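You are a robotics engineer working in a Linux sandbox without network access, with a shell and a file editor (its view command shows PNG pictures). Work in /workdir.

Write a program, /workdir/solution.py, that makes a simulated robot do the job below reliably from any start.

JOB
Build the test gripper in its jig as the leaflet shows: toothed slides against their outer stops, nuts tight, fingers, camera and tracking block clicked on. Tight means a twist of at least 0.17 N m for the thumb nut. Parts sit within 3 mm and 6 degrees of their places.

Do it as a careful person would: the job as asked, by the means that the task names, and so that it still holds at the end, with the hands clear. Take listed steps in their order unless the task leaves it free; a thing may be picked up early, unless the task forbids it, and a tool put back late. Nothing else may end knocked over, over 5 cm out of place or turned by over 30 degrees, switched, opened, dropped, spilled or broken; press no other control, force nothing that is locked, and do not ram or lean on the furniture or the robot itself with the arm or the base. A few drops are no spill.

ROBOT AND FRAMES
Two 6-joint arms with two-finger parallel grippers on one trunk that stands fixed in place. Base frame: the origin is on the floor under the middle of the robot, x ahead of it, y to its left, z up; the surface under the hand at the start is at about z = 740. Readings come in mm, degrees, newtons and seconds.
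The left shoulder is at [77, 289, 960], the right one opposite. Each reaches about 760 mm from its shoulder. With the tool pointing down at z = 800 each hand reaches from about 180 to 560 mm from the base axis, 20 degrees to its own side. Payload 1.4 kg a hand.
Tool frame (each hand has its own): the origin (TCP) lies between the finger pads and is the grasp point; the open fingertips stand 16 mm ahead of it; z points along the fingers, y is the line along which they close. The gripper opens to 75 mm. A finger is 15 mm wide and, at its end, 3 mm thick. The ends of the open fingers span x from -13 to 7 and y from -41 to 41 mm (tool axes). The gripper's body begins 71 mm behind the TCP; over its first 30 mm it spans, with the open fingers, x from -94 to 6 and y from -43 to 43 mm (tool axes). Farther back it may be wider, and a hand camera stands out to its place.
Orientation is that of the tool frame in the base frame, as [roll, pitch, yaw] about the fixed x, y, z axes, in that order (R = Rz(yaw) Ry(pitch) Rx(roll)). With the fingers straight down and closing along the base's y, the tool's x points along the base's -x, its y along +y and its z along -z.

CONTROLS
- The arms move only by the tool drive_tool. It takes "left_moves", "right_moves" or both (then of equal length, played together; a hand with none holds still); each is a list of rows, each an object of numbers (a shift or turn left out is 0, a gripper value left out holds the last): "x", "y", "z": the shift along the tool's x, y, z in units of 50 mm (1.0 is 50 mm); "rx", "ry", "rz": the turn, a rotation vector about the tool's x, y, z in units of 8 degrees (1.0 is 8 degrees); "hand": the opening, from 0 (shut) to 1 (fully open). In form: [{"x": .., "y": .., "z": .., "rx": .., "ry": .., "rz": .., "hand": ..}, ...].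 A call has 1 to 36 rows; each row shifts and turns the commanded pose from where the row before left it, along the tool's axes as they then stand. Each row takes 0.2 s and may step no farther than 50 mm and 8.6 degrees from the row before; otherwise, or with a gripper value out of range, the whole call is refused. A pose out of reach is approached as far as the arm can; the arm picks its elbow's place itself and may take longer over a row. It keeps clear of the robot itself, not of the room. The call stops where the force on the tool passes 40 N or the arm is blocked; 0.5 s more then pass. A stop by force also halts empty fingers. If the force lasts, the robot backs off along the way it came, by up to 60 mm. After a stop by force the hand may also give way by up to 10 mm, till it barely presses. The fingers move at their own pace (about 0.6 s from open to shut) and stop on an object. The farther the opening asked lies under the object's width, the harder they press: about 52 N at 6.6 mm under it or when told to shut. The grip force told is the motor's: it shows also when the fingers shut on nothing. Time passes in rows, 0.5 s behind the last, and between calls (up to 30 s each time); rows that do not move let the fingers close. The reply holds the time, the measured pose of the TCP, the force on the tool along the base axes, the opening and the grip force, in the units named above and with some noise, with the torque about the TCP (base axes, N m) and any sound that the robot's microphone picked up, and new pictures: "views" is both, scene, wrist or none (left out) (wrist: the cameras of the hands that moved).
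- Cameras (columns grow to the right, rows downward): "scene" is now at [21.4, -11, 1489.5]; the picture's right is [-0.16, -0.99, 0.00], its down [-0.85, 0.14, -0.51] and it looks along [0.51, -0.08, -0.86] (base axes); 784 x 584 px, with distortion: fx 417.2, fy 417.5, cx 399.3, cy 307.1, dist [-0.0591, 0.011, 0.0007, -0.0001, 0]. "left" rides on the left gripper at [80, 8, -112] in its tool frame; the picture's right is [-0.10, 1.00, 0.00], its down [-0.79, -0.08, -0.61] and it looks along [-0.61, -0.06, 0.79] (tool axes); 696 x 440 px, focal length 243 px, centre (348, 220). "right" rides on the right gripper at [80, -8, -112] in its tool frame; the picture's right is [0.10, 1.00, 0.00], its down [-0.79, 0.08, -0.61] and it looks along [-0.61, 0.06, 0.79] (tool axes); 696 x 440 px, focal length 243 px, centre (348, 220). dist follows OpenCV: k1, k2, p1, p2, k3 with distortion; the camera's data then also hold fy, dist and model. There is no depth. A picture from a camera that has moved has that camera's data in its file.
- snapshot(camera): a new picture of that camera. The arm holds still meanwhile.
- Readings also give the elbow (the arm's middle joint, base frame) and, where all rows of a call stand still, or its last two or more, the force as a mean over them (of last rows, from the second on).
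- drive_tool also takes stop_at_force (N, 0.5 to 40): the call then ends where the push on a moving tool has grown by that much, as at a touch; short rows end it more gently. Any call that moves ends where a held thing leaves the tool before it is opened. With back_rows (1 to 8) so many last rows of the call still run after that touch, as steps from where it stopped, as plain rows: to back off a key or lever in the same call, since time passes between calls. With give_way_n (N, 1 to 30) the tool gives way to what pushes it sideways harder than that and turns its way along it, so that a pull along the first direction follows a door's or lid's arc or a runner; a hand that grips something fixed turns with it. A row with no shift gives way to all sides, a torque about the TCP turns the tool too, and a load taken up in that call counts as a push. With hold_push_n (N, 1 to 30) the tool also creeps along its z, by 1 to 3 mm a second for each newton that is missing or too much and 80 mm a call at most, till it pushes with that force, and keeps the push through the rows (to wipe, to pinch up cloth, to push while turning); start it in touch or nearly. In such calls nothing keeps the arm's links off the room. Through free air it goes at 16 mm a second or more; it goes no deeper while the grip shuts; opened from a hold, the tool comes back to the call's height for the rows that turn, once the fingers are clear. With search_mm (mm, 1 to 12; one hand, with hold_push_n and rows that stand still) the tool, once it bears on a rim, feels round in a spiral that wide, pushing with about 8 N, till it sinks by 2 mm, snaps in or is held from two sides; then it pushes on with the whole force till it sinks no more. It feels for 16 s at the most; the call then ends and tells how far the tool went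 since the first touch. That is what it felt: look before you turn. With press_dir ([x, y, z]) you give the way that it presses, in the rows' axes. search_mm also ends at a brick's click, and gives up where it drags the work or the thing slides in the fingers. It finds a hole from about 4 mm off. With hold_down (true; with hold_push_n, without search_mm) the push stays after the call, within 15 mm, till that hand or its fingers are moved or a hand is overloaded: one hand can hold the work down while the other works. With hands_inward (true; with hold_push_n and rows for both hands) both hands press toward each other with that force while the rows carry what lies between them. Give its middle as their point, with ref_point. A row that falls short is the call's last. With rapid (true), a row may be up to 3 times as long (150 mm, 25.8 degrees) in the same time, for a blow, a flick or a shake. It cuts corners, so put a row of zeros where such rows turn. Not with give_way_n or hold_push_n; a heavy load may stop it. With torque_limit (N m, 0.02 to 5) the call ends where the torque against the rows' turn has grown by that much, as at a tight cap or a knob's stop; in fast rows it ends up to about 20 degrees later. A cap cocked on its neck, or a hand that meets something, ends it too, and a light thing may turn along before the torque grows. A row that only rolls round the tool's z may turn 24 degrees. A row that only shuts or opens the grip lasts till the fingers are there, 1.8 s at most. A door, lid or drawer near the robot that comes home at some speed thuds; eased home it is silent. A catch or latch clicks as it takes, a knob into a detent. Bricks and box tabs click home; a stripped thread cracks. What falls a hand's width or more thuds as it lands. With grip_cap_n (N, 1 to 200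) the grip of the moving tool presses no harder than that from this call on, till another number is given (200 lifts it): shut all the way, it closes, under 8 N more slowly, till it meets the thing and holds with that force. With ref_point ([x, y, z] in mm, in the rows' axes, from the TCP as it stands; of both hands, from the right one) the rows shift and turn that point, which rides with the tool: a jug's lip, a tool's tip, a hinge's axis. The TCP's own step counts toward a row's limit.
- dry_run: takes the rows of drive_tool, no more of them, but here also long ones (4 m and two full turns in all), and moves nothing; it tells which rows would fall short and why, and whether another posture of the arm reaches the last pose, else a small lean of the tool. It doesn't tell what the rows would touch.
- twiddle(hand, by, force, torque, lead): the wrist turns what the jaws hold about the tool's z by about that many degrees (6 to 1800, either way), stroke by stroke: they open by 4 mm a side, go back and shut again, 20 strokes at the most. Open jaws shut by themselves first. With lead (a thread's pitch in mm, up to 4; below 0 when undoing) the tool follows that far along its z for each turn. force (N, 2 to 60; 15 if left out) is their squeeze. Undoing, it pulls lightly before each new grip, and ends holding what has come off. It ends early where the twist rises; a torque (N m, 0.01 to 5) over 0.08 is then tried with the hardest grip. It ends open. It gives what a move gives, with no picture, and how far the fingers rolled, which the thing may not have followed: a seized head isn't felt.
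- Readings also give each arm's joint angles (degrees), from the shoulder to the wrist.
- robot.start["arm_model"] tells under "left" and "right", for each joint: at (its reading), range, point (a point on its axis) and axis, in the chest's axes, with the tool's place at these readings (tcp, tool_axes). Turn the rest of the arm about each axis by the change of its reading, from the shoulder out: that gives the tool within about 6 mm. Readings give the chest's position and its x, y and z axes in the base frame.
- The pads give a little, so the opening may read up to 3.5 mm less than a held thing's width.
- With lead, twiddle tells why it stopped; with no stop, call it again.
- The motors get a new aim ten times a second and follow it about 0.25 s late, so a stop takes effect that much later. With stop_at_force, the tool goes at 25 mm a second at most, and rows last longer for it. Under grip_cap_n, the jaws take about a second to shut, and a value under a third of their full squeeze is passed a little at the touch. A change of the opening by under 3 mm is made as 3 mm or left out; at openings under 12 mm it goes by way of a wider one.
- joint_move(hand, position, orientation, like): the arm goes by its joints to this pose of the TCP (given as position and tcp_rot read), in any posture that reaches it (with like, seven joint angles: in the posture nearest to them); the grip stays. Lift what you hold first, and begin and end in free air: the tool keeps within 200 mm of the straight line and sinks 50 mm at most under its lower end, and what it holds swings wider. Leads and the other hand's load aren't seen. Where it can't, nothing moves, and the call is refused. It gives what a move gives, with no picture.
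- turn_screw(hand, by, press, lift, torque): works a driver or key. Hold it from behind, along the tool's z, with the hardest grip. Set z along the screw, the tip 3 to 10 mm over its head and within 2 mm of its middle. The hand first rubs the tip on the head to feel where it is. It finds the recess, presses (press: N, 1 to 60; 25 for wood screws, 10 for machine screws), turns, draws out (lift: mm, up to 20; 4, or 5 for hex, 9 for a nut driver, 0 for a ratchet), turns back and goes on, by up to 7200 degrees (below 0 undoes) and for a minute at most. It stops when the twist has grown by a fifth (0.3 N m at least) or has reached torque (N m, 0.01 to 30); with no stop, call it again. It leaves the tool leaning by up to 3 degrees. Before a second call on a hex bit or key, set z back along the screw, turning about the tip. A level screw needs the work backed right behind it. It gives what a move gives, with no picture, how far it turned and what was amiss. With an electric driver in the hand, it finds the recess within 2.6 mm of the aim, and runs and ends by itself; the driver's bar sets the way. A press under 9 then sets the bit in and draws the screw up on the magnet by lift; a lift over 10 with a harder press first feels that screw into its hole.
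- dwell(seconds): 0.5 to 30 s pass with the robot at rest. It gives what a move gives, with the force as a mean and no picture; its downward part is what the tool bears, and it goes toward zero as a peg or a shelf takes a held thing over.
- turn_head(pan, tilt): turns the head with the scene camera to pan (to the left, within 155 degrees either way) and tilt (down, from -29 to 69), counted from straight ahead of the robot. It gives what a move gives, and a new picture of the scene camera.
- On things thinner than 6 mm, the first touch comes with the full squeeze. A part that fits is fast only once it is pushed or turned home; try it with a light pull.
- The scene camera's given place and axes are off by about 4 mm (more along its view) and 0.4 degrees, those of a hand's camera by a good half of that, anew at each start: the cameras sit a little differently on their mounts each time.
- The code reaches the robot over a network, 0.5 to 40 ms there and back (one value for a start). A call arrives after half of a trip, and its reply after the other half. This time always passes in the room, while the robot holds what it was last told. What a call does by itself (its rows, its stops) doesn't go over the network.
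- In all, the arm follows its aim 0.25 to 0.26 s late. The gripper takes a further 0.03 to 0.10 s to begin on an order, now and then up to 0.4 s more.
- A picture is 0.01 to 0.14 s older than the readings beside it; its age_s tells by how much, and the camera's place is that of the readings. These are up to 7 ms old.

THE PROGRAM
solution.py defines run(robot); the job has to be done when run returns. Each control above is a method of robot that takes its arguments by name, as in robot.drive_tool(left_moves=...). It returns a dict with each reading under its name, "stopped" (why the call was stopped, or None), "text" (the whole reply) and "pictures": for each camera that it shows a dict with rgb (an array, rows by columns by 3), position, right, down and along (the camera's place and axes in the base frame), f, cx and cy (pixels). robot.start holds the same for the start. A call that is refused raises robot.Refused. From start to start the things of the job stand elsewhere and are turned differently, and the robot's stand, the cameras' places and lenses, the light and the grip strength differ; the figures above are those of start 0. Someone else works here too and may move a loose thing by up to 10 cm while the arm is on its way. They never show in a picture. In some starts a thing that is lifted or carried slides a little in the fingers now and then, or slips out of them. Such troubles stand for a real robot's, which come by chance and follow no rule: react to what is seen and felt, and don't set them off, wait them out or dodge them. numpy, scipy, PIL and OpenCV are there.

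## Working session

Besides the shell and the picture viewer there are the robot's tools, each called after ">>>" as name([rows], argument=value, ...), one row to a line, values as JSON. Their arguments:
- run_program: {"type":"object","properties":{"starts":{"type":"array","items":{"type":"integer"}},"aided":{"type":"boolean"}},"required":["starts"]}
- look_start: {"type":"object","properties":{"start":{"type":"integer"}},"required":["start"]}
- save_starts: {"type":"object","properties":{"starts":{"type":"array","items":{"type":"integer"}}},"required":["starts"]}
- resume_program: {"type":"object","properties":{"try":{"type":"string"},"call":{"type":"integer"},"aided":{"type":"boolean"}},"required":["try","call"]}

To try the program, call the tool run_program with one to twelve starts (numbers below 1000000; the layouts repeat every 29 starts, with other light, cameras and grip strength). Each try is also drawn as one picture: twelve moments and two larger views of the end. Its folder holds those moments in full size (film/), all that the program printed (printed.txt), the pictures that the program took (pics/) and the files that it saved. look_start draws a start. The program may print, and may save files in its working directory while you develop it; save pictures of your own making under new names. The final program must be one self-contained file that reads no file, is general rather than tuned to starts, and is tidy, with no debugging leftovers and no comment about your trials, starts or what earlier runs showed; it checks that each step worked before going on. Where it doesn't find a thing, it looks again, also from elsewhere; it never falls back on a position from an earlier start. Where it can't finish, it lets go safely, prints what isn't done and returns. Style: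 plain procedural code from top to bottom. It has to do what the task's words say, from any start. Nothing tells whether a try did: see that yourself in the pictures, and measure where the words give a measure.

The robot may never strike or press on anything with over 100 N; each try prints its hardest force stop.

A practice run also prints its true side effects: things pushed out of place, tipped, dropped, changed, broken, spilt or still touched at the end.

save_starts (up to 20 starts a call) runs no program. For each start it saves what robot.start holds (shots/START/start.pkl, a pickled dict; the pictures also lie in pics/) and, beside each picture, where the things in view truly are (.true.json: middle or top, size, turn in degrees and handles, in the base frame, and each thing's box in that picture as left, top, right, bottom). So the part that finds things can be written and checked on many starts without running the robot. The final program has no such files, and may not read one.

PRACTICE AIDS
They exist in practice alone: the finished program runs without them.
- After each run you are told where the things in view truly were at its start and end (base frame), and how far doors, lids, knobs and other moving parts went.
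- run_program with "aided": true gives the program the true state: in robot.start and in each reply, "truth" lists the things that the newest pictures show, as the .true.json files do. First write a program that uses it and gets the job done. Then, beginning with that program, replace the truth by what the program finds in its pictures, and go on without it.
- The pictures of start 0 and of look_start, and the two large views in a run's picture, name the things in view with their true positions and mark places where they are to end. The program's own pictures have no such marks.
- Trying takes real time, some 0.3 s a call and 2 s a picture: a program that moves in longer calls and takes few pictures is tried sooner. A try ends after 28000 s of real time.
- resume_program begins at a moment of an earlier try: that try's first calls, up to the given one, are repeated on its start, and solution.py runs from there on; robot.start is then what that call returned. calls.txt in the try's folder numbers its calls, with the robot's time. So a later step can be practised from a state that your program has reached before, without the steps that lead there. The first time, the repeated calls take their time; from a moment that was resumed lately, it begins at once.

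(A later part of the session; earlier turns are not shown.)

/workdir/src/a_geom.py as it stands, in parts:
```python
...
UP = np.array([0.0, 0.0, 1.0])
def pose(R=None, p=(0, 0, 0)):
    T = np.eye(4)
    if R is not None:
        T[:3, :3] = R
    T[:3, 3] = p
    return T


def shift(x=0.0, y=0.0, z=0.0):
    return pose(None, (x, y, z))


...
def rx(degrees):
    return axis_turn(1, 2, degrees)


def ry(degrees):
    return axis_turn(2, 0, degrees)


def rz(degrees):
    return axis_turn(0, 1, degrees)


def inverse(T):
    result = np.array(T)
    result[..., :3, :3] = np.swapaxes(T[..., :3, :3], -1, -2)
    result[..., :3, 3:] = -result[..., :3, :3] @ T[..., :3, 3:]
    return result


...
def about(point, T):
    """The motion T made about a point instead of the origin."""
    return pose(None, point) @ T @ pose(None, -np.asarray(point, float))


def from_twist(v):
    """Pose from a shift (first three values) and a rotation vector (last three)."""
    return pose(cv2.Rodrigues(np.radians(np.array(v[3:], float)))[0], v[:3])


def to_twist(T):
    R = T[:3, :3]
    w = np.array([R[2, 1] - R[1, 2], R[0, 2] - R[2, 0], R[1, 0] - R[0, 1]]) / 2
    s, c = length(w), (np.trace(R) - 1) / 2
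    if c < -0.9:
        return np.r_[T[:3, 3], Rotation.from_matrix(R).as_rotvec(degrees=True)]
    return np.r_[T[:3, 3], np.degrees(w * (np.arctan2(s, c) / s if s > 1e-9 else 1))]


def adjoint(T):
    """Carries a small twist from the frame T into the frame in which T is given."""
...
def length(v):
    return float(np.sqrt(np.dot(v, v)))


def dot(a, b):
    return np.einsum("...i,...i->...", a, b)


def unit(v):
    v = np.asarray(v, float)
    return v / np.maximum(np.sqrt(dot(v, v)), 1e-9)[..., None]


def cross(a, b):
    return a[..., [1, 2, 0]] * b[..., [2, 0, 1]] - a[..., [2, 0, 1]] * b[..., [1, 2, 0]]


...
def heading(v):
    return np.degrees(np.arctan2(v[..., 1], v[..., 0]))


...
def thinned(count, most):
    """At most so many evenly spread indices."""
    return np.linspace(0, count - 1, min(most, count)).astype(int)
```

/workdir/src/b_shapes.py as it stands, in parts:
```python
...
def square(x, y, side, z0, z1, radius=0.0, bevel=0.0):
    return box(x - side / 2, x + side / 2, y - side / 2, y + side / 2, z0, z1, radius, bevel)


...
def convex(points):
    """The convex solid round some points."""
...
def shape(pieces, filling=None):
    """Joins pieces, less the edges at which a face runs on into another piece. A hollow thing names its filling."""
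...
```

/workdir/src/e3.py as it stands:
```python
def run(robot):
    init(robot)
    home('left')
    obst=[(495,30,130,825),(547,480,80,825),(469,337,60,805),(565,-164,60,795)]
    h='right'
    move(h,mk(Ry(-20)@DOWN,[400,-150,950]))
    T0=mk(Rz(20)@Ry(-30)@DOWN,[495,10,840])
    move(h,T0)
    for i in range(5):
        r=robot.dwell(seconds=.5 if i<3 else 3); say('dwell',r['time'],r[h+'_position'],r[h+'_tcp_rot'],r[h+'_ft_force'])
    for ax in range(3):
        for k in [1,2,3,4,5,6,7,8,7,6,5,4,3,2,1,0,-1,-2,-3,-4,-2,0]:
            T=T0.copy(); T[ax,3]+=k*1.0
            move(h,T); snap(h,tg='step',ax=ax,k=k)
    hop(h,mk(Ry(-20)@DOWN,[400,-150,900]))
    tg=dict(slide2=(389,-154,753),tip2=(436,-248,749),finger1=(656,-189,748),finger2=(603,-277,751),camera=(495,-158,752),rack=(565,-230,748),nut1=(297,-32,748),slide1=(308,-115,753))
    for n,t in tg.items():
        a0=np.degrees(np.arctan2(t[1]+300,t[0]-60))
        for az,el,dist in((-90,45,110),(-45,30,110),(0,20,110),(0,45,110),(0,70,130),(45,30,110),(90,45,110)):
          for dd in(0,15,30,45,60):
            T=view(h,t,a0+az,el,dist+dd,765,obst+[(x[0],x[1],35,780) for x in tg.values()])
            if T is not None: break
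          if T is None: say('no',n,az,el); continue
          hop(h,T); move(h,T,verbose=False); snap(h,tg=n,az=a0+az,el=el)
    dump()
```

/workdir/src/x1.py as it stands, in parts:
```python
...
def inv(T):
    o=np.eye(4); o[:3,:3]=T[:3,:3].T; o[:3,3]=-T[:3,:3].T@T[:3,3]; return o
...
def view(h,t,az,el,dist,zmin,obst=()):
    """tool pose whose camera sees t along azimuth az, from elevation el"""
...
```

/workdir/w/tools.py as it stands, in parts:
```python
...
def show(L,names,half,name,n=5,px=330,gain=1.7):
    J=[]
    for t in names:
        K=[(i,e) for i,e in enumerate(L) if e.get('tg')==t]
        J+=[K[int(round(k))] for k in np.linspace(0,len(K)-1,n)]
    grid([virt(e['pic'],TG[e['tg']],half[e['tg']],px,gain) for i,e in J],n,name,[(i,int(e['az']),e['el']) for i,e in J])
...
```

View /workdir/w/a.png

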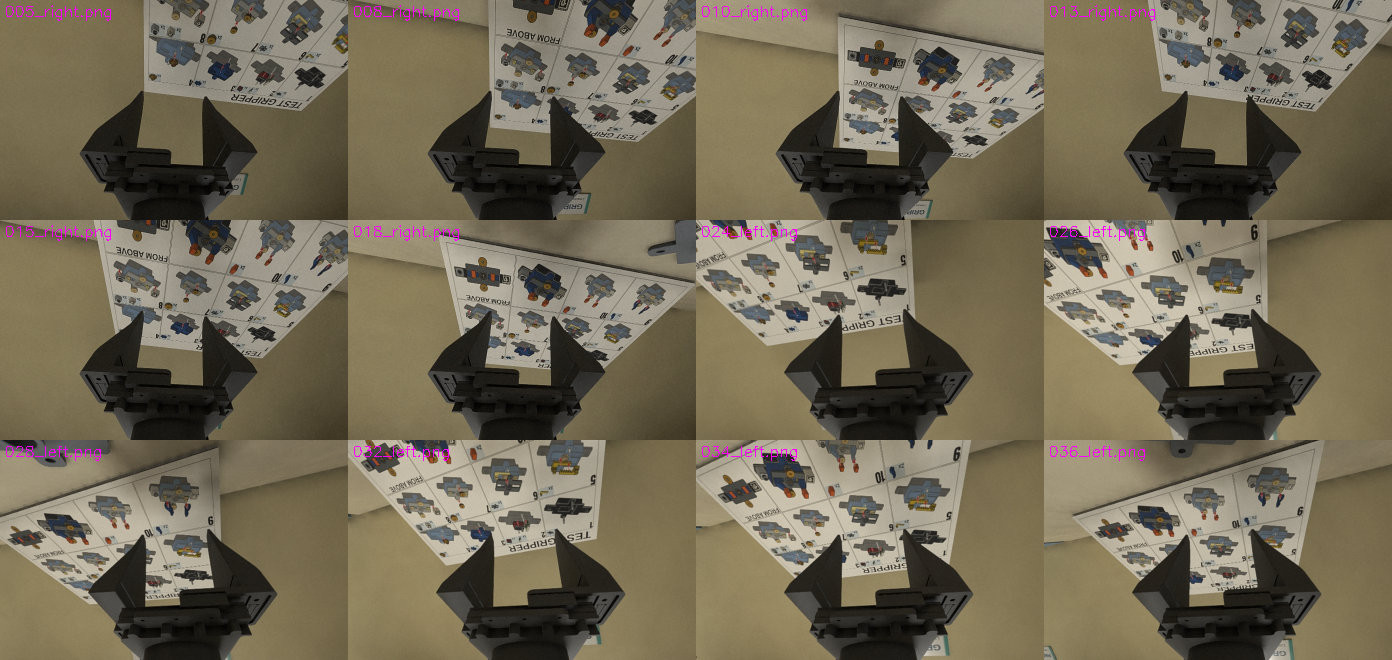

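```bash
cd /workdir && cat > src/d_edges.py <<'E'
# ---------------------------------------------------------------------------
# Fitting shapes to the edges in a picture; poses here are in the camera's frame
# ---------------------------------------------------------------------------

def make_view(picture):
    """A picture without lens distortion, with its camera's data."""
    rgb = np.ascontiguousarray(picture["rgb"])
    f, centre = float(picture["f"]), np.array([picture["cx"], picture["cy"]], float)
    if "dist" in picture:
        lens = np.array([[f, 0, centre[0]], [0, picture.get("fy", f), centre[1]], [0, 0, 1]])
        ideal = np.array([[f, 0, centre[0]], [0, f, centre[1]], [0, 0, 1]])
        maps = cv2.initUndistortRectifyMap(lens, np.array(picture["dist"], float), None, ideal,
                                           rgb.shape[1::-1], cv2.CV_32FC1)
        rgb = cv2.remap(rgb, maps[0], maps[1], cv2.INTER_CUBIC, borderMode=cv2.BORDER_REPLICATE)
    axes = Rotation.from_matrix(np.c_[picture["right"], picture["down"], picture["along"]]).as_matrix()
    return dict(rgb=rgb, smooth=cv2.GaussianBlur(rgb.astype(np.float32), (0, 0), 0.6), f=f, centre=centre - 0.5,
                told=pose(axes, picture["position"]), fields={})


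def project(view, points):
    return points[..., :2] / np.maximum(points[..., 2:], 1e-3) * view["f"] + view["centre"]


def in_picture(view, pixels, border=3):
    height, width = view["rgb"].shape[:2]
    return ((pixels >= border) & (pixels <= np.array([width, height]) - 1 - border)).all(-1)


def sample(image, pixels):
    flat = pixels.reshape(len(pixels), -1, 2).astype(np.float32)
    values = cv2.remap(image, flat, None, cv2.INTER_LINEAR, borderMode=cv2.BORDER_REPLICATE)
    return values.reshape(pixels.shape[:-1] + image.shape[2:])


def silhouette(view, shapes, size=None):
    """The mask of a list of (shape, pose)."""
    mask = np.zeros(size or view["rgb"].shape[:2], np.uint8)
    for points in (apply(T, hull) for body, T in shapes for hull in body["hulls"]):
        ahead, behind = points[points[:, 2] > 10], points[points[:, 2] <= 10]
        if len(ahead) and len(behind):
            reach = behind - ahead[:, None]
            cuts = ahead[:, None] + reach * (10 - ahead[:, None, 2:]) / reach[..., 2:]
            ahead = np.vstack([ahead, cuts.reshape(-1, 3)])
        if len(ahead):
            cv2.fillConvexPoly(mask, cv2.convexHull((16 * project(view, ahead)).astype(np.int32)), 1, shift=4)
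    return mask


def hidden(points, blockers, grow):
    """Which points lie behind one of the blockers, a list of (shape, pose)."""
    result = np.zeros(len(points), bool)
    rays = unit(points)
    for body, T in blockers:
        aside = cross(rays, apply(T, body["centre"]))
        near = np.flatnonzero((dot(aside, aside) < (body["reach"] + 3) ** 2) & ~result)
        if len(near):
            back = inverse(T)
            normals, offsets = body["planes"][..., :3], body["planes"][..., 3:] + grow
            rate = normals @ (back[:3, :3] @ points[near].T) + 1e-12
            t = (offsets - normals @ back[:3, 3:]) / rate
            enter, leave = np.where(rate < 0, t, 0).max(1), np.where(rate > 0, t, 1).min(1)
            result[near] = (np.maximum(enter, 0) < np.minimum(leave, 1)).any(0)
    return result


def visible_edges(view, body, T, blockers):
    """The edges that the camera sees: rows of point, tangent, outward normal (body frame) and an outline flag."""
    e = body["edges"]
    axis, tangent, first, second, radius, kind = e[:, 0:3], e[:, 3:6], e[:, 6:9], e[:, 9:12], e[:, 12:13], e[:, 13]
    middle = unit(first + second)
    sight = unit(inverse(T)[:3, 3] - axis - radius * middle)
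    a, b = dot(first, sight), dot(second, sight)
    outline = (a > 0) != (b > 0)
    across = unit(cross(tangent, sight))
    across *= np.where(dot(across, middle) < 0, -1, 1)[:, None]
    points = axis + radius * np.where(outline[:, None], across, middle)
    seen = apply(T, points)
    keep = (outline | (np.minimum(a, b) > 0.12) & (kind != SMOOTH)) & (np.abs(dot(tangent, sight)) < 0.97)
    index = np.flatnonzero(keep & (seen[:, 2] > 15) & in_picture(view, project(view, seen)))
    index = index[thinned(len(index), 700)]
    lifted_off = apply(T, points[index] + 0.3 * sight[index] + 0.3 * middle[index])
    index = index[~hidden(lifted_off, [(body, T)], -0.45) & ~hidden(lifted_off, blockers, 0.0)]
    return np.c_[points, tangent, across, outline][index]


def edge_lines(view, T, edges):
    """Pixels of edge points, the edges' outward normals in the picture, and how these pixels move with a twist."""
    seen = apply(T, edges[:, :3])
    pixels = project(view, seen)
    along = unit(project(view, apply(T, edges[:, :3] + 0.1 * edges[:, 3:6])) - pixels)
    normals = np.c_[along[:, 1], -along[:, 0]]
    side = dot(normals, project(view, apply(T, edges[:, :3] + 0.1 * edges[:, 6:9])) - pixels)
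    normals *= np.where(side < 0, -1, 1)[:, None]
    pull = (np.c_[normals, -dot(normals, seen[:, :2]) / seen[:, 2]] * (view["f"] / seen[:, 2:])) @ T[:3, :3]
    return pixels, normals, np.c_[pull, np.radians(cross(edges[:, :3], pull))]


def find_edges(view, pixels, normals, span):
    """Offsets along the normals to the likeliest edges within span pixels, and how distinct these are (0 to 1)."""
    steps = np.arange(-np.ceil(span) - 1, np.ceil(span) + 1.1, 0.5)
    along = np.c_[-normals[:, 1], normals[:, 0]]
    line = pixels[:, None] + steps[None, :, None] * normals[:, None]
    profile = sum(sample(view["smooth"], line + k * along[:, None]) for k in (-1.2, 0, 1.2)) / 3
    slope = np.linalg.norm(profile[:, 2:] - profile[:, :-2], axis=2)
    level = profile.mean((1, 2))[:, None]
    left, mid, right = slope[:, :-2], slope[:, 1:-1], slope[:, 2:]
    distinct = mid ** 2 / (mid ** 2 + (5 + 0.06 * level) ** 2)
    merit = np.where((mid >= left) & (mid > right), distinct * mid ** 0.35 * np.exp(-(steps[2:-2] / span) ** 2), 0)
    rows, best = np.arange(len(pixels)), merit.argmax(1)
    left, mid, right = left[rows, best], mid[rows, best], right[rows, best]
    fine = 0.25 * (left - right) / np.minimum(left - 2 * mid + right, -1e-6)
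    return steps[2:-2][best] + np.clip(fine, -0.3, 0.3), np.where(merit[rows, best] > 0, distinct[rows, best], 0)


def edge_evidence(view, T, edges, span):
    """What the picture says about a twist of the body: information matrix, gradient and the share of edges met."""
    pixels, normals, rates = edge_lines(view, T, edges)
    offsets, distinct = find_edges(view, pixels, normals, span)
    weight = distinct * (0.5 + 0.5 * edges[:, 9]) / (1 + (offsets / (0.4 * span)) ** 2) ** 2
    met = np.average(distinct * np.exp(-(offsets / 1.1) ** 2), weights=0.5 + 0.5 * edges[:, 9])
    weight *= min(1.0, 0.25 * EDGE_STEP * view["f"] / length(T[:3, 3])) / (0.35 + 0.25 * span) ** 2
    rates = np.c_[rates, edges[:, 9]]
    H, g = rates.T @ (rates * weight[:, None]), rates.T @ (weight * offsets)
    swelling = H[:6, 6] / (H[6, 6] + 1 / OUTLINE_DOUBT ** 2)
    return H[:6, :6] - np.outer(swelling, H[6, :6]), g[:6] - swelling * g[6], met


def edge_field(view, blur):
    """Per pixel: edge strength times the cosine and sine of twice the edge normal's angle."""
    if blur not in view["fields"]:
        image = cv2.GaussianBlur(view["rgb"].astype(np.float32), (0, 0), max(0.8, 0.4 * blur))
        gx, gy = (cv2.Sobel(image, cv2.CV_32F, *d, scale=0.125 * max(1.0, 0.5 * blur)) for d in ((1, 0), (0, 1)))
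        xx, yy, xy = dot(gx, gx), dot(gy, gy), dot(gx, gy)
        scale = xx + yy + (4 + 0.08 * image.mean(2)) ** 2
        view["fields"][blur] = cv2.GaussianBlur(np.dstack([(xx - yy) / scale, 2 * xy / scale]), (0, 0), 0.6 * blur)
    return view["fields"][blur]


def likely_twists(view, T, edges, cov):
    """Twists within their covariance at which the edges roughly fit the picture, and how roughly, in pixels."""
    edges = edges[thinned(len(edges), 120)]
    _, n, rates = edge_lines(view, T, edges)
    root = np.linalg.cholesky(cov)
    _, sizes, ways = np.linalg.svd(rates @ root / np.sqrt(len(edges)), full_matrices=False)
    if sizes[0] < 0.9:
        return [np.zeros(6)], 1
    blur = next((b for b in (1, 2, 3) if np.prod(1 + 4 * sizes / b) < 6000), 5)
    draws = np.random.default_rng(0).normal(size=(2000, 6)) * np.where(sizes > 0.4 * blur, 1.3, 0)
    draws[0] = 0
    twists = draws @ ways @ root.T
    pixels = project(view, apply(T @ from_twists(twists), edges[:, :3]))
    doubled = np.c_[n[:, 0] ** 2 - n[:, 1] ** 2, 2 * n[:, 0] * n[:, 1]]
    scores = (dot(sample(edge_field(view, blur), pixels), doubled) * in_picture(view, pixels, 0)).mean(1)
    scores -= 0.004 * dot(draws, draws)
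    best = []
    for _ in range(4):
        best.append(scores.argmax())
        scores[np.linalg.norm((draws - draws[best[-1]]) * sizes, axis=1) < 1.2 * blur] = -np.inf
    return [twists[i] for i in dict.fromkeys(best)], blur


def fit_edges(view, body, T, cov, blockers):
    """The twist, within its covariance, that best lays a body's edges on the picture's; None if too few show."""
    edges = visible_edges(view, body, T, blockers)
    if len(edges) < 10:
        return None
    cov = cov + 1e-6 * np.eye(6)
    prior = np.linalg.inv(cov)

    def settle(twist, edges, spans):
        for span in spans:
            H, g, met = edge_evidence(view, T @ from_twist(twist), edges, span)
            g = g + H @ twist
            twist = np.linalg.solve(H + prior, g)
        surprise = twist @ prior @ twist
        return dict(twist=twist, H=H, g=g, met=met, surprise=surprise, count=len(edges), merit=met - 0.004 * surprise)

    starts, blur = likely_twists(view, T, edges, cov)
    some = edges[thinned(len(edges), 200)]
    rough = max((settle(twist, some, np.geomspace(2 + 1.5 * blur, 2, 3 + blur)) for twist in starts),
                key=lambda fit: fit["merit"])
    edges = visible_edges(view, body, T @ from_twist(rough["twist"]), blockers)
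    return settle(rough["twist"], edges, (2, 2, 1.5, 1.5)) if len(edges) >= 10 else None


E
python3 - <<'E'
s=open('/workdir/src/d_edges.py').read()
s=s.replace('''def make_view(picture):''','''OUTLINE_DOUBT = 0.25  # pixels by which blur may swell or shrink an outline


def make_view(picture):''',1)
open('/workdir/src/d_edges.py','w').write(s)
s=open('/workdir/src/a_geom.py').read()
s=s.replace('''def to_twist(T):''','''def from_twists(rows):
    T = np.tile(np.eye(4), (len(rows), 1, 1))
    T[:, :3, :3], T[:, :3, 3] = Rotation.from_rotvec(rows[:, 3:], degrees=True).as_matrix(), rows[:, :3]
    return T


def to_twist(T):''',1)
open('/workdir/src/a_geom.py','w').write(s)
E
cat > src/e_arm.py <<'E'
# ---------------------------------------------------------------------------
# The arms: kinematics and shapes
# ---------------------------------------------------------------------------

HANDS = ("left", "right")
SIDE = {"left": -1, "right": 1}
OTHER = {"left": "right", "right": "left"}
DOWN = ry(180)
WIDE_OPEN = 75.0
JOINT_LOW = np.array([-60.0, -40, 24, -88, 2, -118])
JOINT_HIGH = np.array([120.0, 118, 150, 88, 178, 118])
STIFFNESS = np.radians([80.0, 80, 80, 10, 10, 10])  # N m per degree
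SLACK = np.array([0.25, 0.72, 0.7, 0.8, 0.4, 0.45])  # degrees by which friction lets a joint trail its aim
WRIST_TO_TOOL = shift(44, 0, 166.3)
LINK_WEIGHTS = [(1, 14.4, (0, 0, 132)), (2, 9.6, (-54, 0, 121)), (3, 4.6, (0, 0, 55)), (4, 3.9, (0, 0, 35)),
                (5, 6.9, (3, 0, 75))]
CAMERA_MOUNT = {"left": from_twist([80, 8, -112, -28.46, -31.34, 91.77]),
                "right": from_twist([80, -8, -112, -30.58, -27.69, 81.1])}


def jaw_shape(side):
    """A gripper finger with its pad at y = 0, from sections: z, least and most x, inner and outer y."""
    sections = [(16, -4, 6.5, 0, 2), (0, -19, 6.5, 0, 5), (-12, -30.3, 6.5, 0, 6.5), (-33, -50, 6.5, 0, 16),
                (-49, -94, 6.5, 2, 24), (-62, -94, 6.5, 2, 24)]
    rings = [[(x, side * y, z) for x in (x0, x1) for y in (y0, y1)] for z, x0, x1, y0, y1 in sections]
    return shape([piece for a, b in ((0, 3), (2, 4), (3, 6)) for piece in convex(sum(rings[a:b], []))])


JAWS = {side: jaw_shape(side) for side in (-1, 1)}
PALM = shape(box(-94, 12, -44, 44, -88, -62) + box(-94, -72, -25, 25, -108, -88) + rod(-44, 0, 60, -200, -88))
CAMERA_CASE = shape(box(-20, 80, -18, 18, -134, -116) + box(72, 102, -22, 22, -138, -105))
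UPPER_ARM = shape(box(-40, 40, -50, 50, -40, 300))
FOREARM = shape(box(-100, -15, -42, 42, -25, 280))
WRIST = shape(box(-62, 45, -45, 45, -35, 110))


def shoulder(hand):
    return np.array([60.0, -300 * SIDE[hand], 960])


def link_frames(hand, q):
    """The frames of the six links and of the tool."""
    s, q = SIDE[hand], np.moveaxis(q, -1, 0)
    steps = [shift(*shoulder(hand)) @ rz(s * q[0]), shift(20) @ ry(q[1]), shift(z=264) @ ry(q[2]),
             shift(-60, 0, 245) @ ry(q[3]), shift(z=74) @ rx(s * (q[4] - 90)), rz(s * q[5]), WRIST_TO_TOOL]
    return list(itertools.accumulate(steps, np.matmul))


def joint_axes(hand, frames):
    s = SIDE[hand]
    return [sign * F[..., :3, i] for F, i, sign in zip(frames, (2, 1, 1, 1, 0, 2), (s, 1, 1, 1, s, s))]


def joint_rates(hand, frames, point=(0, 0, 0)):
    """Per joint a column: the twist that a degree of it gives the hand, taken at a point, in base axes."""
    return np.array([np.r_[np.radians(cross(axis, point - F[:3, 3])), axis]
                     for F, axis in zip(frames, joint_axes(hand, frames))]).T


def gravity_torques(hand, q):
    frames = link_frames(hand, q)
    loads = [(k, weight / 1000, (frames[k] @ np.r_[point, 1])[..., :3]) for k, weight, point in LINK_WEIGHTS]
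    return np.stack([sum(weight * dot(cross(UP, point - frames[j][..., :3, 3]), axis)
                         for k, weight, point in loads if k >= j)
                     for j, axis in enumerate(joint_axes(hand, frames))], -1)


def joints_for(hand, T):
    """The joint angles for tool poses; a pose out of reach gets the stretched arm, which lies beyond the limits."""
    s = SIDE[hand]
    wrist = (T @ inverse(WRIST_TO_TOOL))[..., :3, 3] - shoulder(hand)
    swing = heading(wrist)
    M = rz(-swing) @ T
    pitch = np.arctan2(M[..., 0, 2], M[..., 2, 2]) % (2 * np.pi)
    out = np.hypot(wrist[..., 0], wrist[..., 1]) - 20 - 74 * np.sin(pitch)
    up = wrist[..., 2] - 74 * np.cos(pitch)
    upper, lower = 264.0, np.hypot(60, 245)
    bend = np.arccos(np.clip((out ** 2 + up ** 2 - upper ** 2 - lower ** 2) / (2 * upper * lower), -1, 1))
    lean = np.arctan2(out, up) - np.arctan2(lower * np.sin(bend), upper + lower * np.cos(bend))
    elbow = bend + np.arctan2(60, 245)
    return np.degrees(np.stack([s * np.radians(swing), lean, elbow, pitch - lean - elbow,
                                np.pi / 2 - s * np.arcsin(np.clip(M[..., 1, 2], -1, 1)),
                                s * np.arctan2(M[..., 1, 0], M[..., 1, 1])], -1))


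def joint_room(q):
    """Degrees left to the nearest joint limit."""
    return np.minimum(q - JOINT_LOW, JOINT_HIGH - q).min(-1)


def jaw_shapes(tool, opening):
    return [(JAWS[side], tool @ shift(y=side * opening / 2)) for side in (-1, 1)]


def hand_shapes(tool, opening):
    return jaw_shapes(tool, opening) + [(PALM, tool), (CAMERA_CASE, tool)]


E
cat > src/f_world.py <<'E'
# ---------------------------------------------------------------------------
# What is known: one Kalman filter over the arms' reading errors, the head camera and the things
# Its state is made of slots of six values. A thing's pose is given in its parent: the room, a hand or another thing.
# ---------------------------------------------------------------------------

ZERO, SAG, SHOULDER, MOUNT, DRIFT, JITTER = range(6)
ARM_DOUBT = np.array([[1.5, 1.5, 1.5, 3.0, 3.0, 3.0], [0.01, 0.15, 0.25, 1.2, 1.2, 1.2], [1.5, 1.5, 1.5, 0.5, 0.7, 0.3],
                      [2.0, 2.0, 2.0, 0.3, 0.3, 0.3], [0.07, 0.1, 0.1, 0.25, 0.25, 0.25],
                      [0.35, 0.35, 0.35, 0.1, 0.1, 0.1]])
HEAD_SLOT, SLOTS = 12, 52
FIT_DOUBT = np.array([0.1, 0.1, 0.1, 0.15, 0.15, 0.15])
TABLE_TOP = (shape(box(150, 1000, -1000, 1000, -60, 0)), shift(z=TABLE))

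ARMS = {}
THINGS = []
WORLD = {}


class Trouble(Exception):
    """Something did not go as planned."""


def slot(index):
    return slice(6 * index, 6 * index + 6)


def arm_slot(hand, which):
    return slot(6 * HANDS.index(hand) + which)


def reset_doubt(where, cov):
    WORLD["cov"][where, :] = WORLD["cov"][:, where] = 0
    WORLD["cov"][where, where] = cov


def variance(spread):
    return np.diag(np.square(np.array(spread, float)))


def begin(robot):
    THINGS.clear()
    WORLD.update(robot=robot, cov=np.zeros((6 * SLOTS, 6 * SLOTS)), head=np.zeros(6))
    reset_doubt(slot(HEAD_SLOT), variance([3, 3, 6, 0.4, 0.4, 0.4]))
    for hand in HANDS:
        ARMS[hand] = dict(errors=np.zeros((6, 6)), aim=read_pose(robot.start, hand), q=np.zeros(6))
        for which, doubt in enumerate(ARM_DOUBT):
            reset_doubt(arm_slot(hand, which), variance(doubt))
    take_readings(robot.start, HANDS)


def read_pose(reply, hand):
    return pose(Rotation.from_euler("xyz", reply[hand + "_tcp_rot"], degrees=True).as_matrix(), reply[hand + "_position"])


def take_readings(reply, driven):
    """Notes a reply's readings. With a move, the part of an arm's error that depends on its posture fades."""
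    for hand, arm in ARMS.items():
        q = joints_for(hand, read_pose(reply, hand))
        arm.update(opening=reply[hand + "_grip_width"], force=np.array(reply[hand + "_ft_force"]))
        if hand in driven or np.abs(q - arm["q"]).max() > 1:
            for which, kept in ((DRIFT, np.exp(-length(q - arm["q"]) / 40)), (JITTER, 0.0)):
                where = arm_slot(hand, which)
                arm["errors"][which] *= kept
                WORLD["cov"][where, :] *= kept
                WORLD["cov"][:, where] *= kept
                WORLD["cov"][where, where] += (1 - kept ** 2) * variance(ARM_DOUBT[which])
            arm["q"] = q


def joint_errors(hand, q):
    errors = ARMS[hand]["errors"]
    return errors[ZERO] + errors[SAG] * gravity_torques(hand, q) + errors[DRIFT]


def shoulder_error(hand):
    return about(shoulder(hand), from_twist(ARMS[hand]["errors"][SHOULDER]))


def true_frames(hand, q):
    """Where links and tool truly are at these joint readings."""
    return shoulder_error(hand) @ np.array(link_frames(hand, q + joint_errors(hand, q)))


def readings_for(hand, T):
    """The joint readings at which the tool truly has these poses."""
    q = joints_for(hand, inverse(shoulder_error(hand)) @ T)
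    reading = q - joint_errors(hand, q - joint_errors(hand, q))
    return np.where(q[..., 2:3] < JOINT_LOW[2] - 5, q, reading)


def located(of):
    """The pose of a hand, a thing or the room (None), and its twist per unit of each of the filter's values."""
    rates = np.zeros((6, 6 * SLOTS))
    if of is None:
        return np.eye(4), rates
    if isinstance(of, dict):
        parent, rates = located(of["parent"])
        T = parent @ of["pose"]
        rates[:, of["slot"]] = adjoint(T)
        return T, rates
    arm = ARMS[of]
    frames = true_frames(of, arm["q"])
    joints = joint_rates(of, frames)
    for which, part in ((ZERO, joints), (DRIFT, joints), (SAG, joints * gravity_torques(of, arm["q"])),
                        (SHOULDER, adjoint(shift(*shoulder(of)))), (JITTER, adjoint(frames[6]))):
        rates[:, arm_slot(of, which)] = part
    return frames[6] @ from_twist(arm["errors"][JITTER]), rates


def place_of(of):
    if isinstance(of, dict):
        return of["pose"] if of["parent"] is None else place_of(of["parent"]) @ of["pose"]
    return true_frames(of, ARMS[of]["q"])[6] @ from_twist(ARMS[of]["errors"][JITTER])


def middle_of(thing):
    return apply(place_of(thing), thing["shape"]["centre"])


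def camera_located(view):
    if view["camera"] == "scene":
        T, rates = view["told"] @ from_twist(WORLD["head"]), located(None)[1]
        rates[:, slot(HEAD_SLOT)] = adjoint(T)
        return T, rates
    hand = view["camera"]
    tool, rates = located(hand)
    T = tool @ CAMERA_MOUNT[hand] @ from_twist(ARMS[hand]["errors"][MOUNT])
    rates[:, arm_slot(hand, MOUNT)] = adjoint(T)
    return T, rates


def relative(first, second):
    """The second located thing as seen from the first, with the rates of its twist in its own frame."""
    return inverse(first[0]) @ second[0], adjoint(inverse(second[0])) @ (second[1] - first[1])


def learn(rates, H, g):
    """Takes in a measurement of rates @ state, given by its information matrix and gradient."""
    cross_cov = WORLD["cov"] @ rates.T
    gain = cross_cov @ np.linalg.inv(np.eye(len(H)) + H @ rates @ cross_cov)
    change = gain @ g
    cov = WORLD["cov"] - gain @ H @ cross_cov.T
    WORLD.update(cov=(cov + cov.T) / 2, head=WORLD["head"] + change[slot(HEAD_SLOT)])
    for i, hand in enumerate(HANDS):
        ARMS[hand]["errors"] += change[36 * i:36 * i + 36].reshape(6, 6)
    for thing in THINGS:
        thing["pose"] = thing["pose"] @ from_twist(change[thing["slot"]])


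def hold_to(thing, frame, wanted, spread):
    """Takes in that a frame on a thing has the wanted pose in its parent, within a spread along each of its axes."""
    rates = located(None)[1]
    rates[:, thing["slot"]] = adjoint(inverse(frame))
    H = np.linalg.inv(variance(spread))
    learn(rates, H, H @ to_twist(inverse(thing["pose"] @ frame) @ wanted))


def doubt_about(thing, axes, spread):
    """The covariance, in a thing's frame, of a spread about its middle along axes given in the base frame."""
    A = adjoint(pose(place_of(thing)[:3, :3].T @ axes[:3, :3], thing["shape"]["centre"]))
    return A @ variance(spread) @ A.T


def loosen(thing, axes, spread):
    WORLD["cov"][thing["slot"], thing["slot"]] += doubt_about(thing, axes, spread)


def add_thing(kind, T, spread, parent=None, body=None):
    taken = [thing["slot"] for thing in THINGS]
    free = [slot(i) for i in range(HEAD_SLOT + 1, SLOTS) if slot(i) not in taken]
    if not free:
        raise Trouble("there are more things on the table than can be kept track of")
    thing = dict(kind=kind, shape=body or KINDS[kind]["shape"], pose=T, parent=parent, slot=free[0])
    THINGS.append(thing)
    reset_doubt(thing["slot"], doubt_about(thing, np.eye(4), spread))
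    return thing


def forget(thing):
    THINGS[:] = [other for other in THINGS if other is not thing]


def hand_over(thing, parent):
    """Makes a thing ride with another parent from where it is."""
    T, rates = relative(located(parent), located(thing))
    change = np.eye(6 * SLOTS)
    change[thing["slot"]] = rates
    WORLD["cov"] = change @ WORLD["cov"] @ change.T
    thing.update(pose=T, parent=parent)


def things_of(kind):
    return [thing for thing in THINGS if thing["kind"] == kind]


def held_by(hand):
    return next((thing for thing in THINGS if isinstance(thing["parent"], str) and thing["parent"] == hand), None)


def arm_shapes(hand, q=None, opening=None):
    """An arm with what it holds, as a list of (shape, pose)."""
    frames = true_frames(hand, ARMS[hand]["q"] if q is None else q)
    tool = place_of(hand) if q is None else frames[6]
    held = [(thing["shape"], tool @ thing["pose"]) for thing in [held_by(hand)] if thing]
    return (held + hand_shapes(tool, ARMS[hand]["opening"] if opening is None else opening)
            + [(WRIST, frames[3]), (FOREARM, frames[2]), (UPPER_ARM, frames[1])])


def thing_shapes(*but):
    """The things that are not in a hand, as a list of (shape, pose)."""
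    return [(thing["shape"], place_of(thing)) for thing in THINGS
            if not isinstance(thing["parent"], str) and not any(thing is other for other in but)]


def seen_from(camera, shapes):
    back = inverse(camera)
    return [(body, back @ T) for body, T in shapes]


def blockers(view, body=None):
    """All that can hide a shape from a view's camera, in that camera's frame."""
    shapes = thing_shapes()
    for hand in HANDS:
        shapes += [pair for pair in arm_shapes(hand) if hand != view["camera"] or pair[0] is not CAMERA_CASE]
    camera = camera_located(view)[0]
    return seen_from(camera, [(other, T) for other, T in shapes
                              if body is None or other is not body[0] or not np.allclose(T, body[1], atol=1e-6)])


def fit_located(view, body, where, extra=0.0):
    """Fits a located shape to a picture; extra is a covariance that widens the search."""
    T, rates = relative(camera_located(view), where)
    distance = length(apply(T, body["centre"]))
    floor = variance(FIT_DOUBT * np.repeat([max(1.0, distance / 130), 1.0], 3))
    floor = adjoint(shift(*body["centre"])) @ floor @ adjoint(shift(*body["centre"])).T
    fit = fit_edges(view, body, T, rates @ WORLD["cov"] @ rates.T + floor + extra, blockers(view, (body, where[0])))
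    if fit:
        temper = np.linalg.inv(np.eye(6) + fit["H"] @ floor)
        fit.update(rates=rates, H=temper @ fit["H"], g=temper @ fit["g"], pose=T @ from_twist(fit["twist"]))
    return fit


E
cat > w/viz.py <<'E'
def draw(view,items,target,half,px=400,gain=1.6,dots=True):
    """items: (body,T in camera,blockers); target in camera frame"""
    c=np.array(target,float); D=length(c); d=c/D
    up=view['told'][2,:3]; r=unit(np.cross(d,up)); dn=np.cross(d,r); w,h=(px,px) if np.isscalar(px) else px
    f=w/2*D/half; Kv=np.array([[f,0,w/2],[0,f,h/2],[0,0,1]]); K=np.array([[view['f'],0,view['centre'][0]],[0,view['f'],view['centre'][1]],[0,0,1]])
    Hm=K@np.c_[r,dn,d]@np.linalg.inv(Kv)
    im=cv2.warpPerspective(view['rgb'],Hm,(w,h),flags=cv2.INTER_CUBIC|cv2.WARP_INVERSE_MAP)
    im=(255*np.clip(im/255*gain,0,1)**.8).astype('uint8')
    for body,T,bl in (items if dots else []):
        e=visible_edges(view,body,T,bl)
        q=apply(T,e[:,:3])@np.c_[r,dn,d]; q=q[:,:2]/np.maximum(q[:,2:],1)*f+[w/2,h/2]
        for (x,y),k in zip(q,e[:,9]):
            if abs(x)<5000 and abs(y)<5000: cv2.circle(im,(int(x*16),int(y*16)),14,(255,0,0) if k else (0,255,0),-1,cv2.LINE_AA,4)
    return im
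def overlay(view,items,s=2,gain=1.4):
    im=cv2.resize(view['rgb'],None,fx=s,fy=s,interpolation=cv2.INTER_CUBIC)
    im=(255*np.clip(im/255*gain,0,1)**.8).astype('uint8')
    for body,T,bl in items:
        e=visible_edges(view,body,T,bl)
        q=(project(view,apply(T,e[:,:3]))+.5)*s-.5
        for (x,y),k in zip(q,e[:,9]): cv2.circle(im,(int(x*16),int(y*16)),12,(255,0,0) if k else (0,255,0),-1,cv2.LINE_AA,4)
    return im
def all_items(view):
    S=blockers(view)
    return [(b,T,[p for j,p in enumerate(S) if j!=i]) for i,(b,T) in enumerate(S)]
def grid(ims,n,name='a',labels=None):
    ims=[i.copy() for i in ims]
    if labels is not None:
        for i,l in zip(ims,labels): cv2.putText(i,str(l),(4,16),0,.5,(255,0,255),2)
    while len(ims)%n: ims.append(ims[0]*0)
    cv2.imwrite('/workdir/w/'+name+'.png',np.vstack([np.hstack(ims[i:i+n]) for i in range(0,len(ims),n)])[:,:,::-1])
class Fake:
    def __init__(s,start): s.start=start
E
cat > w/load.py <<'E'
import sys,pickle,time,glob
for _f in sorted(glob.glob('/workdir/src/[a-z]_*.py'))+['/workdir/w/viz.py']: exec(compile(open(_f).read(),_f,'exec'),globals())
np.set_printoptions(suppress=True,precision=2,linewidth=170)
E
cat > w/t1.py <<'E'
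from load import *
ims=[]
for k in (0,3):
    st=pickle.load(open(f'../shots/{k}/start.pkl','rb'))
    begin(Fake(st))
    print({h:ARMS[h]['q'] for h in HANDS}, st['left_joint angles'])
    v=make_view(st['pictures']['scene']); v['camera']='scene'
    ims.append(overlay(v,all_items(v),1,1.2))
grid(ims,2,'a')
ims=[]
for k in (0,3):
  st=pickle.load(open(f'../shots/{k}/start.pkl','rb'))
  begin(Fake(st))
  for h in HANDS:
    v=make_view(st['pictures'][h]); v['camera']=h
    ims.append(overlay(v,all_items(v),2,2)[280:,300:1100])
grid(ims,2,'b')
E
cd w && python3 t1.py
```

```text
{'left': array([33.25, 19.41, 83.41, 76.9 , 89.58, 32.96]), 'right': array([26.61,  9.11, 84.93, 85.55, 89.64, 26.81])} [33.2, 19.4, 0.0, 83.5, 76.9, 89.6, 33.0]
{'left': array([17.91, 15.94, 88.02, 75.66, 89.49, 17.91]), 'right': array([-31.93,   5.43,  92.82,  81.55,  90.7 , -31.84])} [17.9, 15.9, 0.0, 88.1, 75.7, 89.5, 17.9]
```

View /workdir/w/a.png

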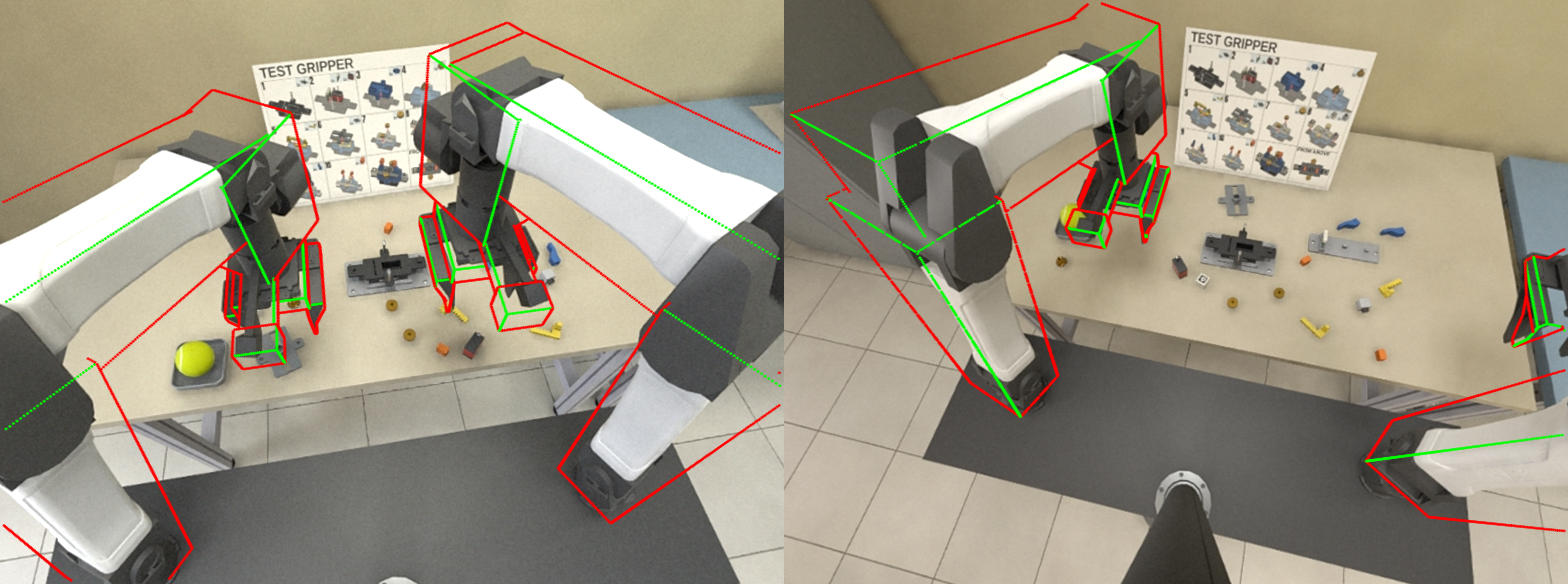

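View /workdir/w/b.png

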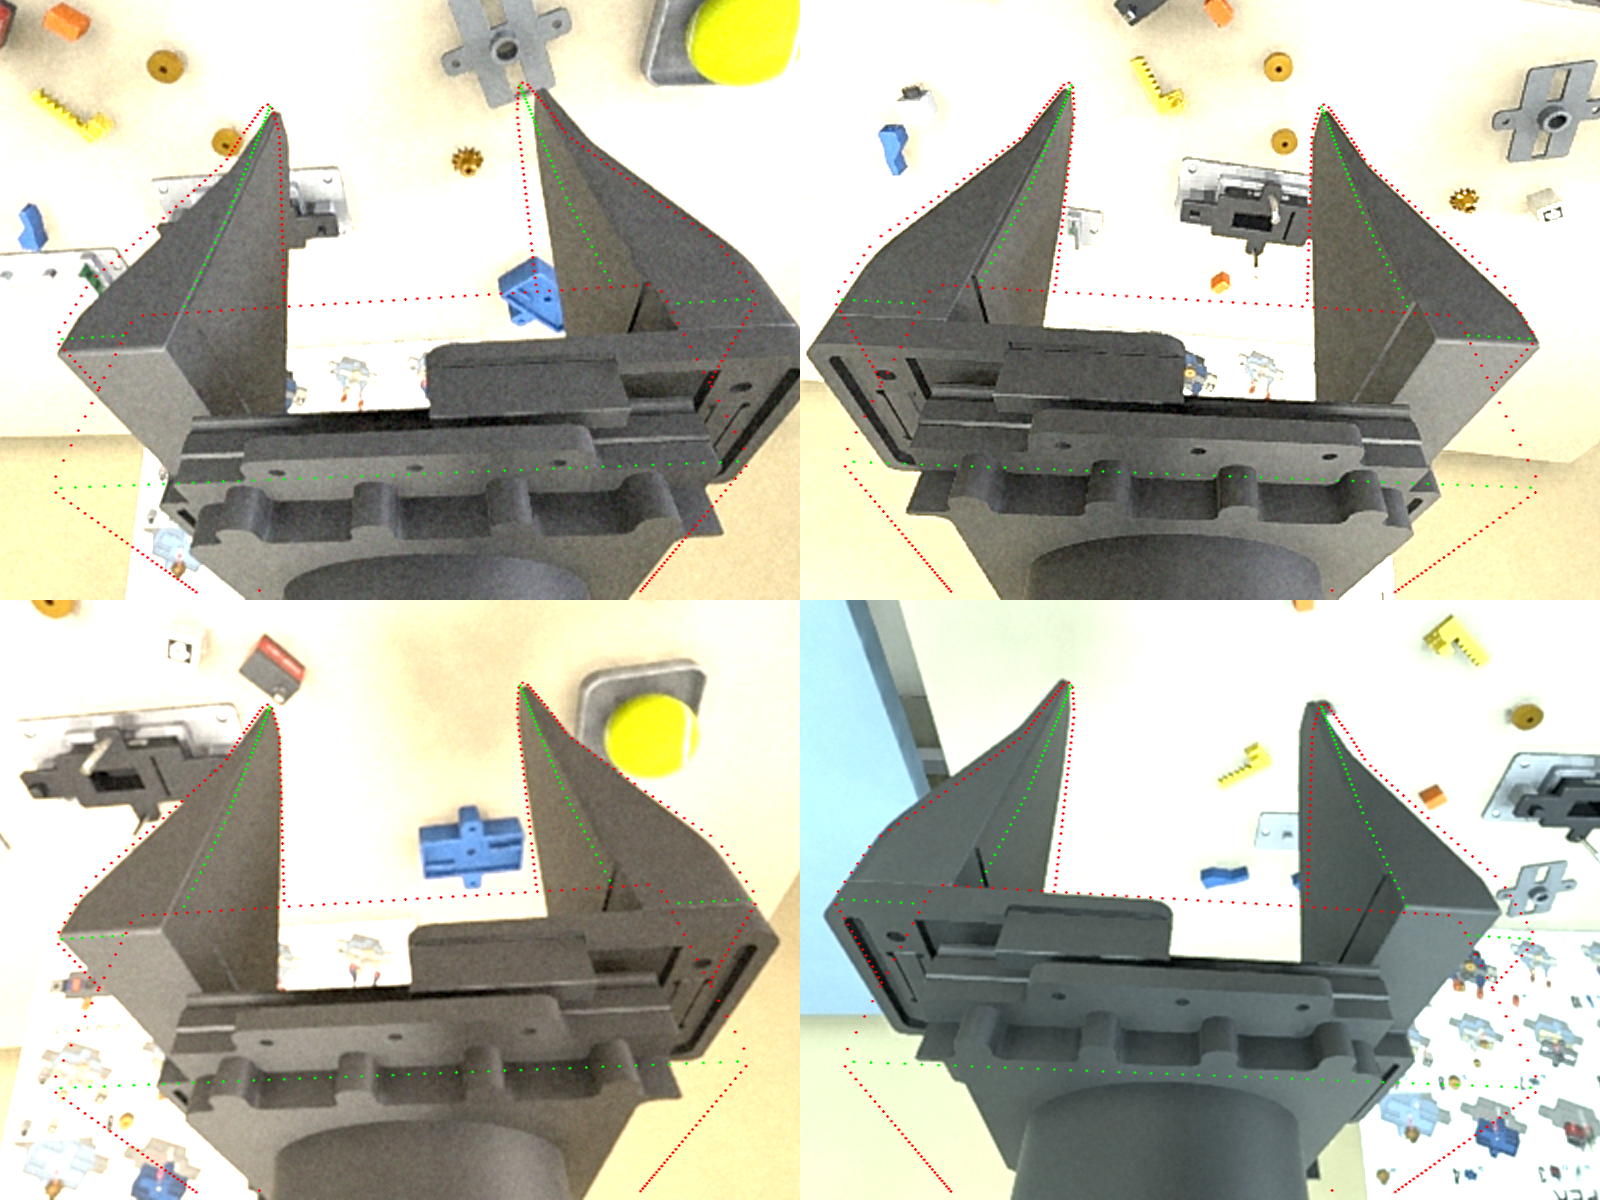

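```bash
cd /workdir/w && cat > t2.py <<'E'
from load import *
def jaw_pair(w):
    b=dict(JAWS[1]); E=[]; Pl=[]
    for s in(-1,1):
        e=JAWS[s]['edges'].copy(); e[:,1]+=s*w/2; E.append(e[e[:,2]>-46])
        p=JAWS[s]['planes'].copy(); p[...,3]+=p[...,1]*s*w/2; Pl.append(p)
    b.update(edges=np.vstack(E),planes=np.vstack(Pl),centre=np.zeros(3),reach=140.); return b
ims=[]
for h in HANDS:
  X=[];acc=0
  for k in range(29):
    st=pickle.load(open(f'../shots/{k}/start.pkl','rb'))
    v=make_view(st['pictures'][h]); b=jaw_pair(st[h+'_grip_width']); T=inverse(CAMERA_MOUNT[h])
    A=adjoint(CAMERA_MOUNT[h]); fit=fit_edges(v,b,T,A@variance([2,2,2,.3,.3,.3])@A.T,[])
    X.append(np.r_[fit['twist'],fit['met']])
    if k==0: print(np.sqrt(np.diag(np.linalg.inv(fit['H']+np.linalg.inv(A@variance([2,2,2,.3,.3,.3])@A.T)))))
    if k in(1,2):
        T2=T@from_twist(fit['twist'])
        for s in(-1,1): ims.append(draw(v,[(b,T2,[])],apply(T2,[0,s*42,-12]),26,400,3))
  X=np.array(X); print(h,'mean',X.mean(0),'sd',X.std(0))
grid(ims,4)
E
python3 t2.py
```

```text
[0.13 0.11 0.54 0.17 0.22 0.21]
left mean [ 0.48  0.36 -1.3   0.05 -0.04 -0.05  0.45] sd [1.61 1.52 1.56 0.11 0.06 0.07 0.03]
[0.13 0.11 0.54 0.16 0.22 0.21]
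right mean [ 0.85 -0.41 -1.23 -0.01 -0.03  0.02  0.48] sd [1.58 1.48 2.08 0.07 0.09 0.07 0.03]
```

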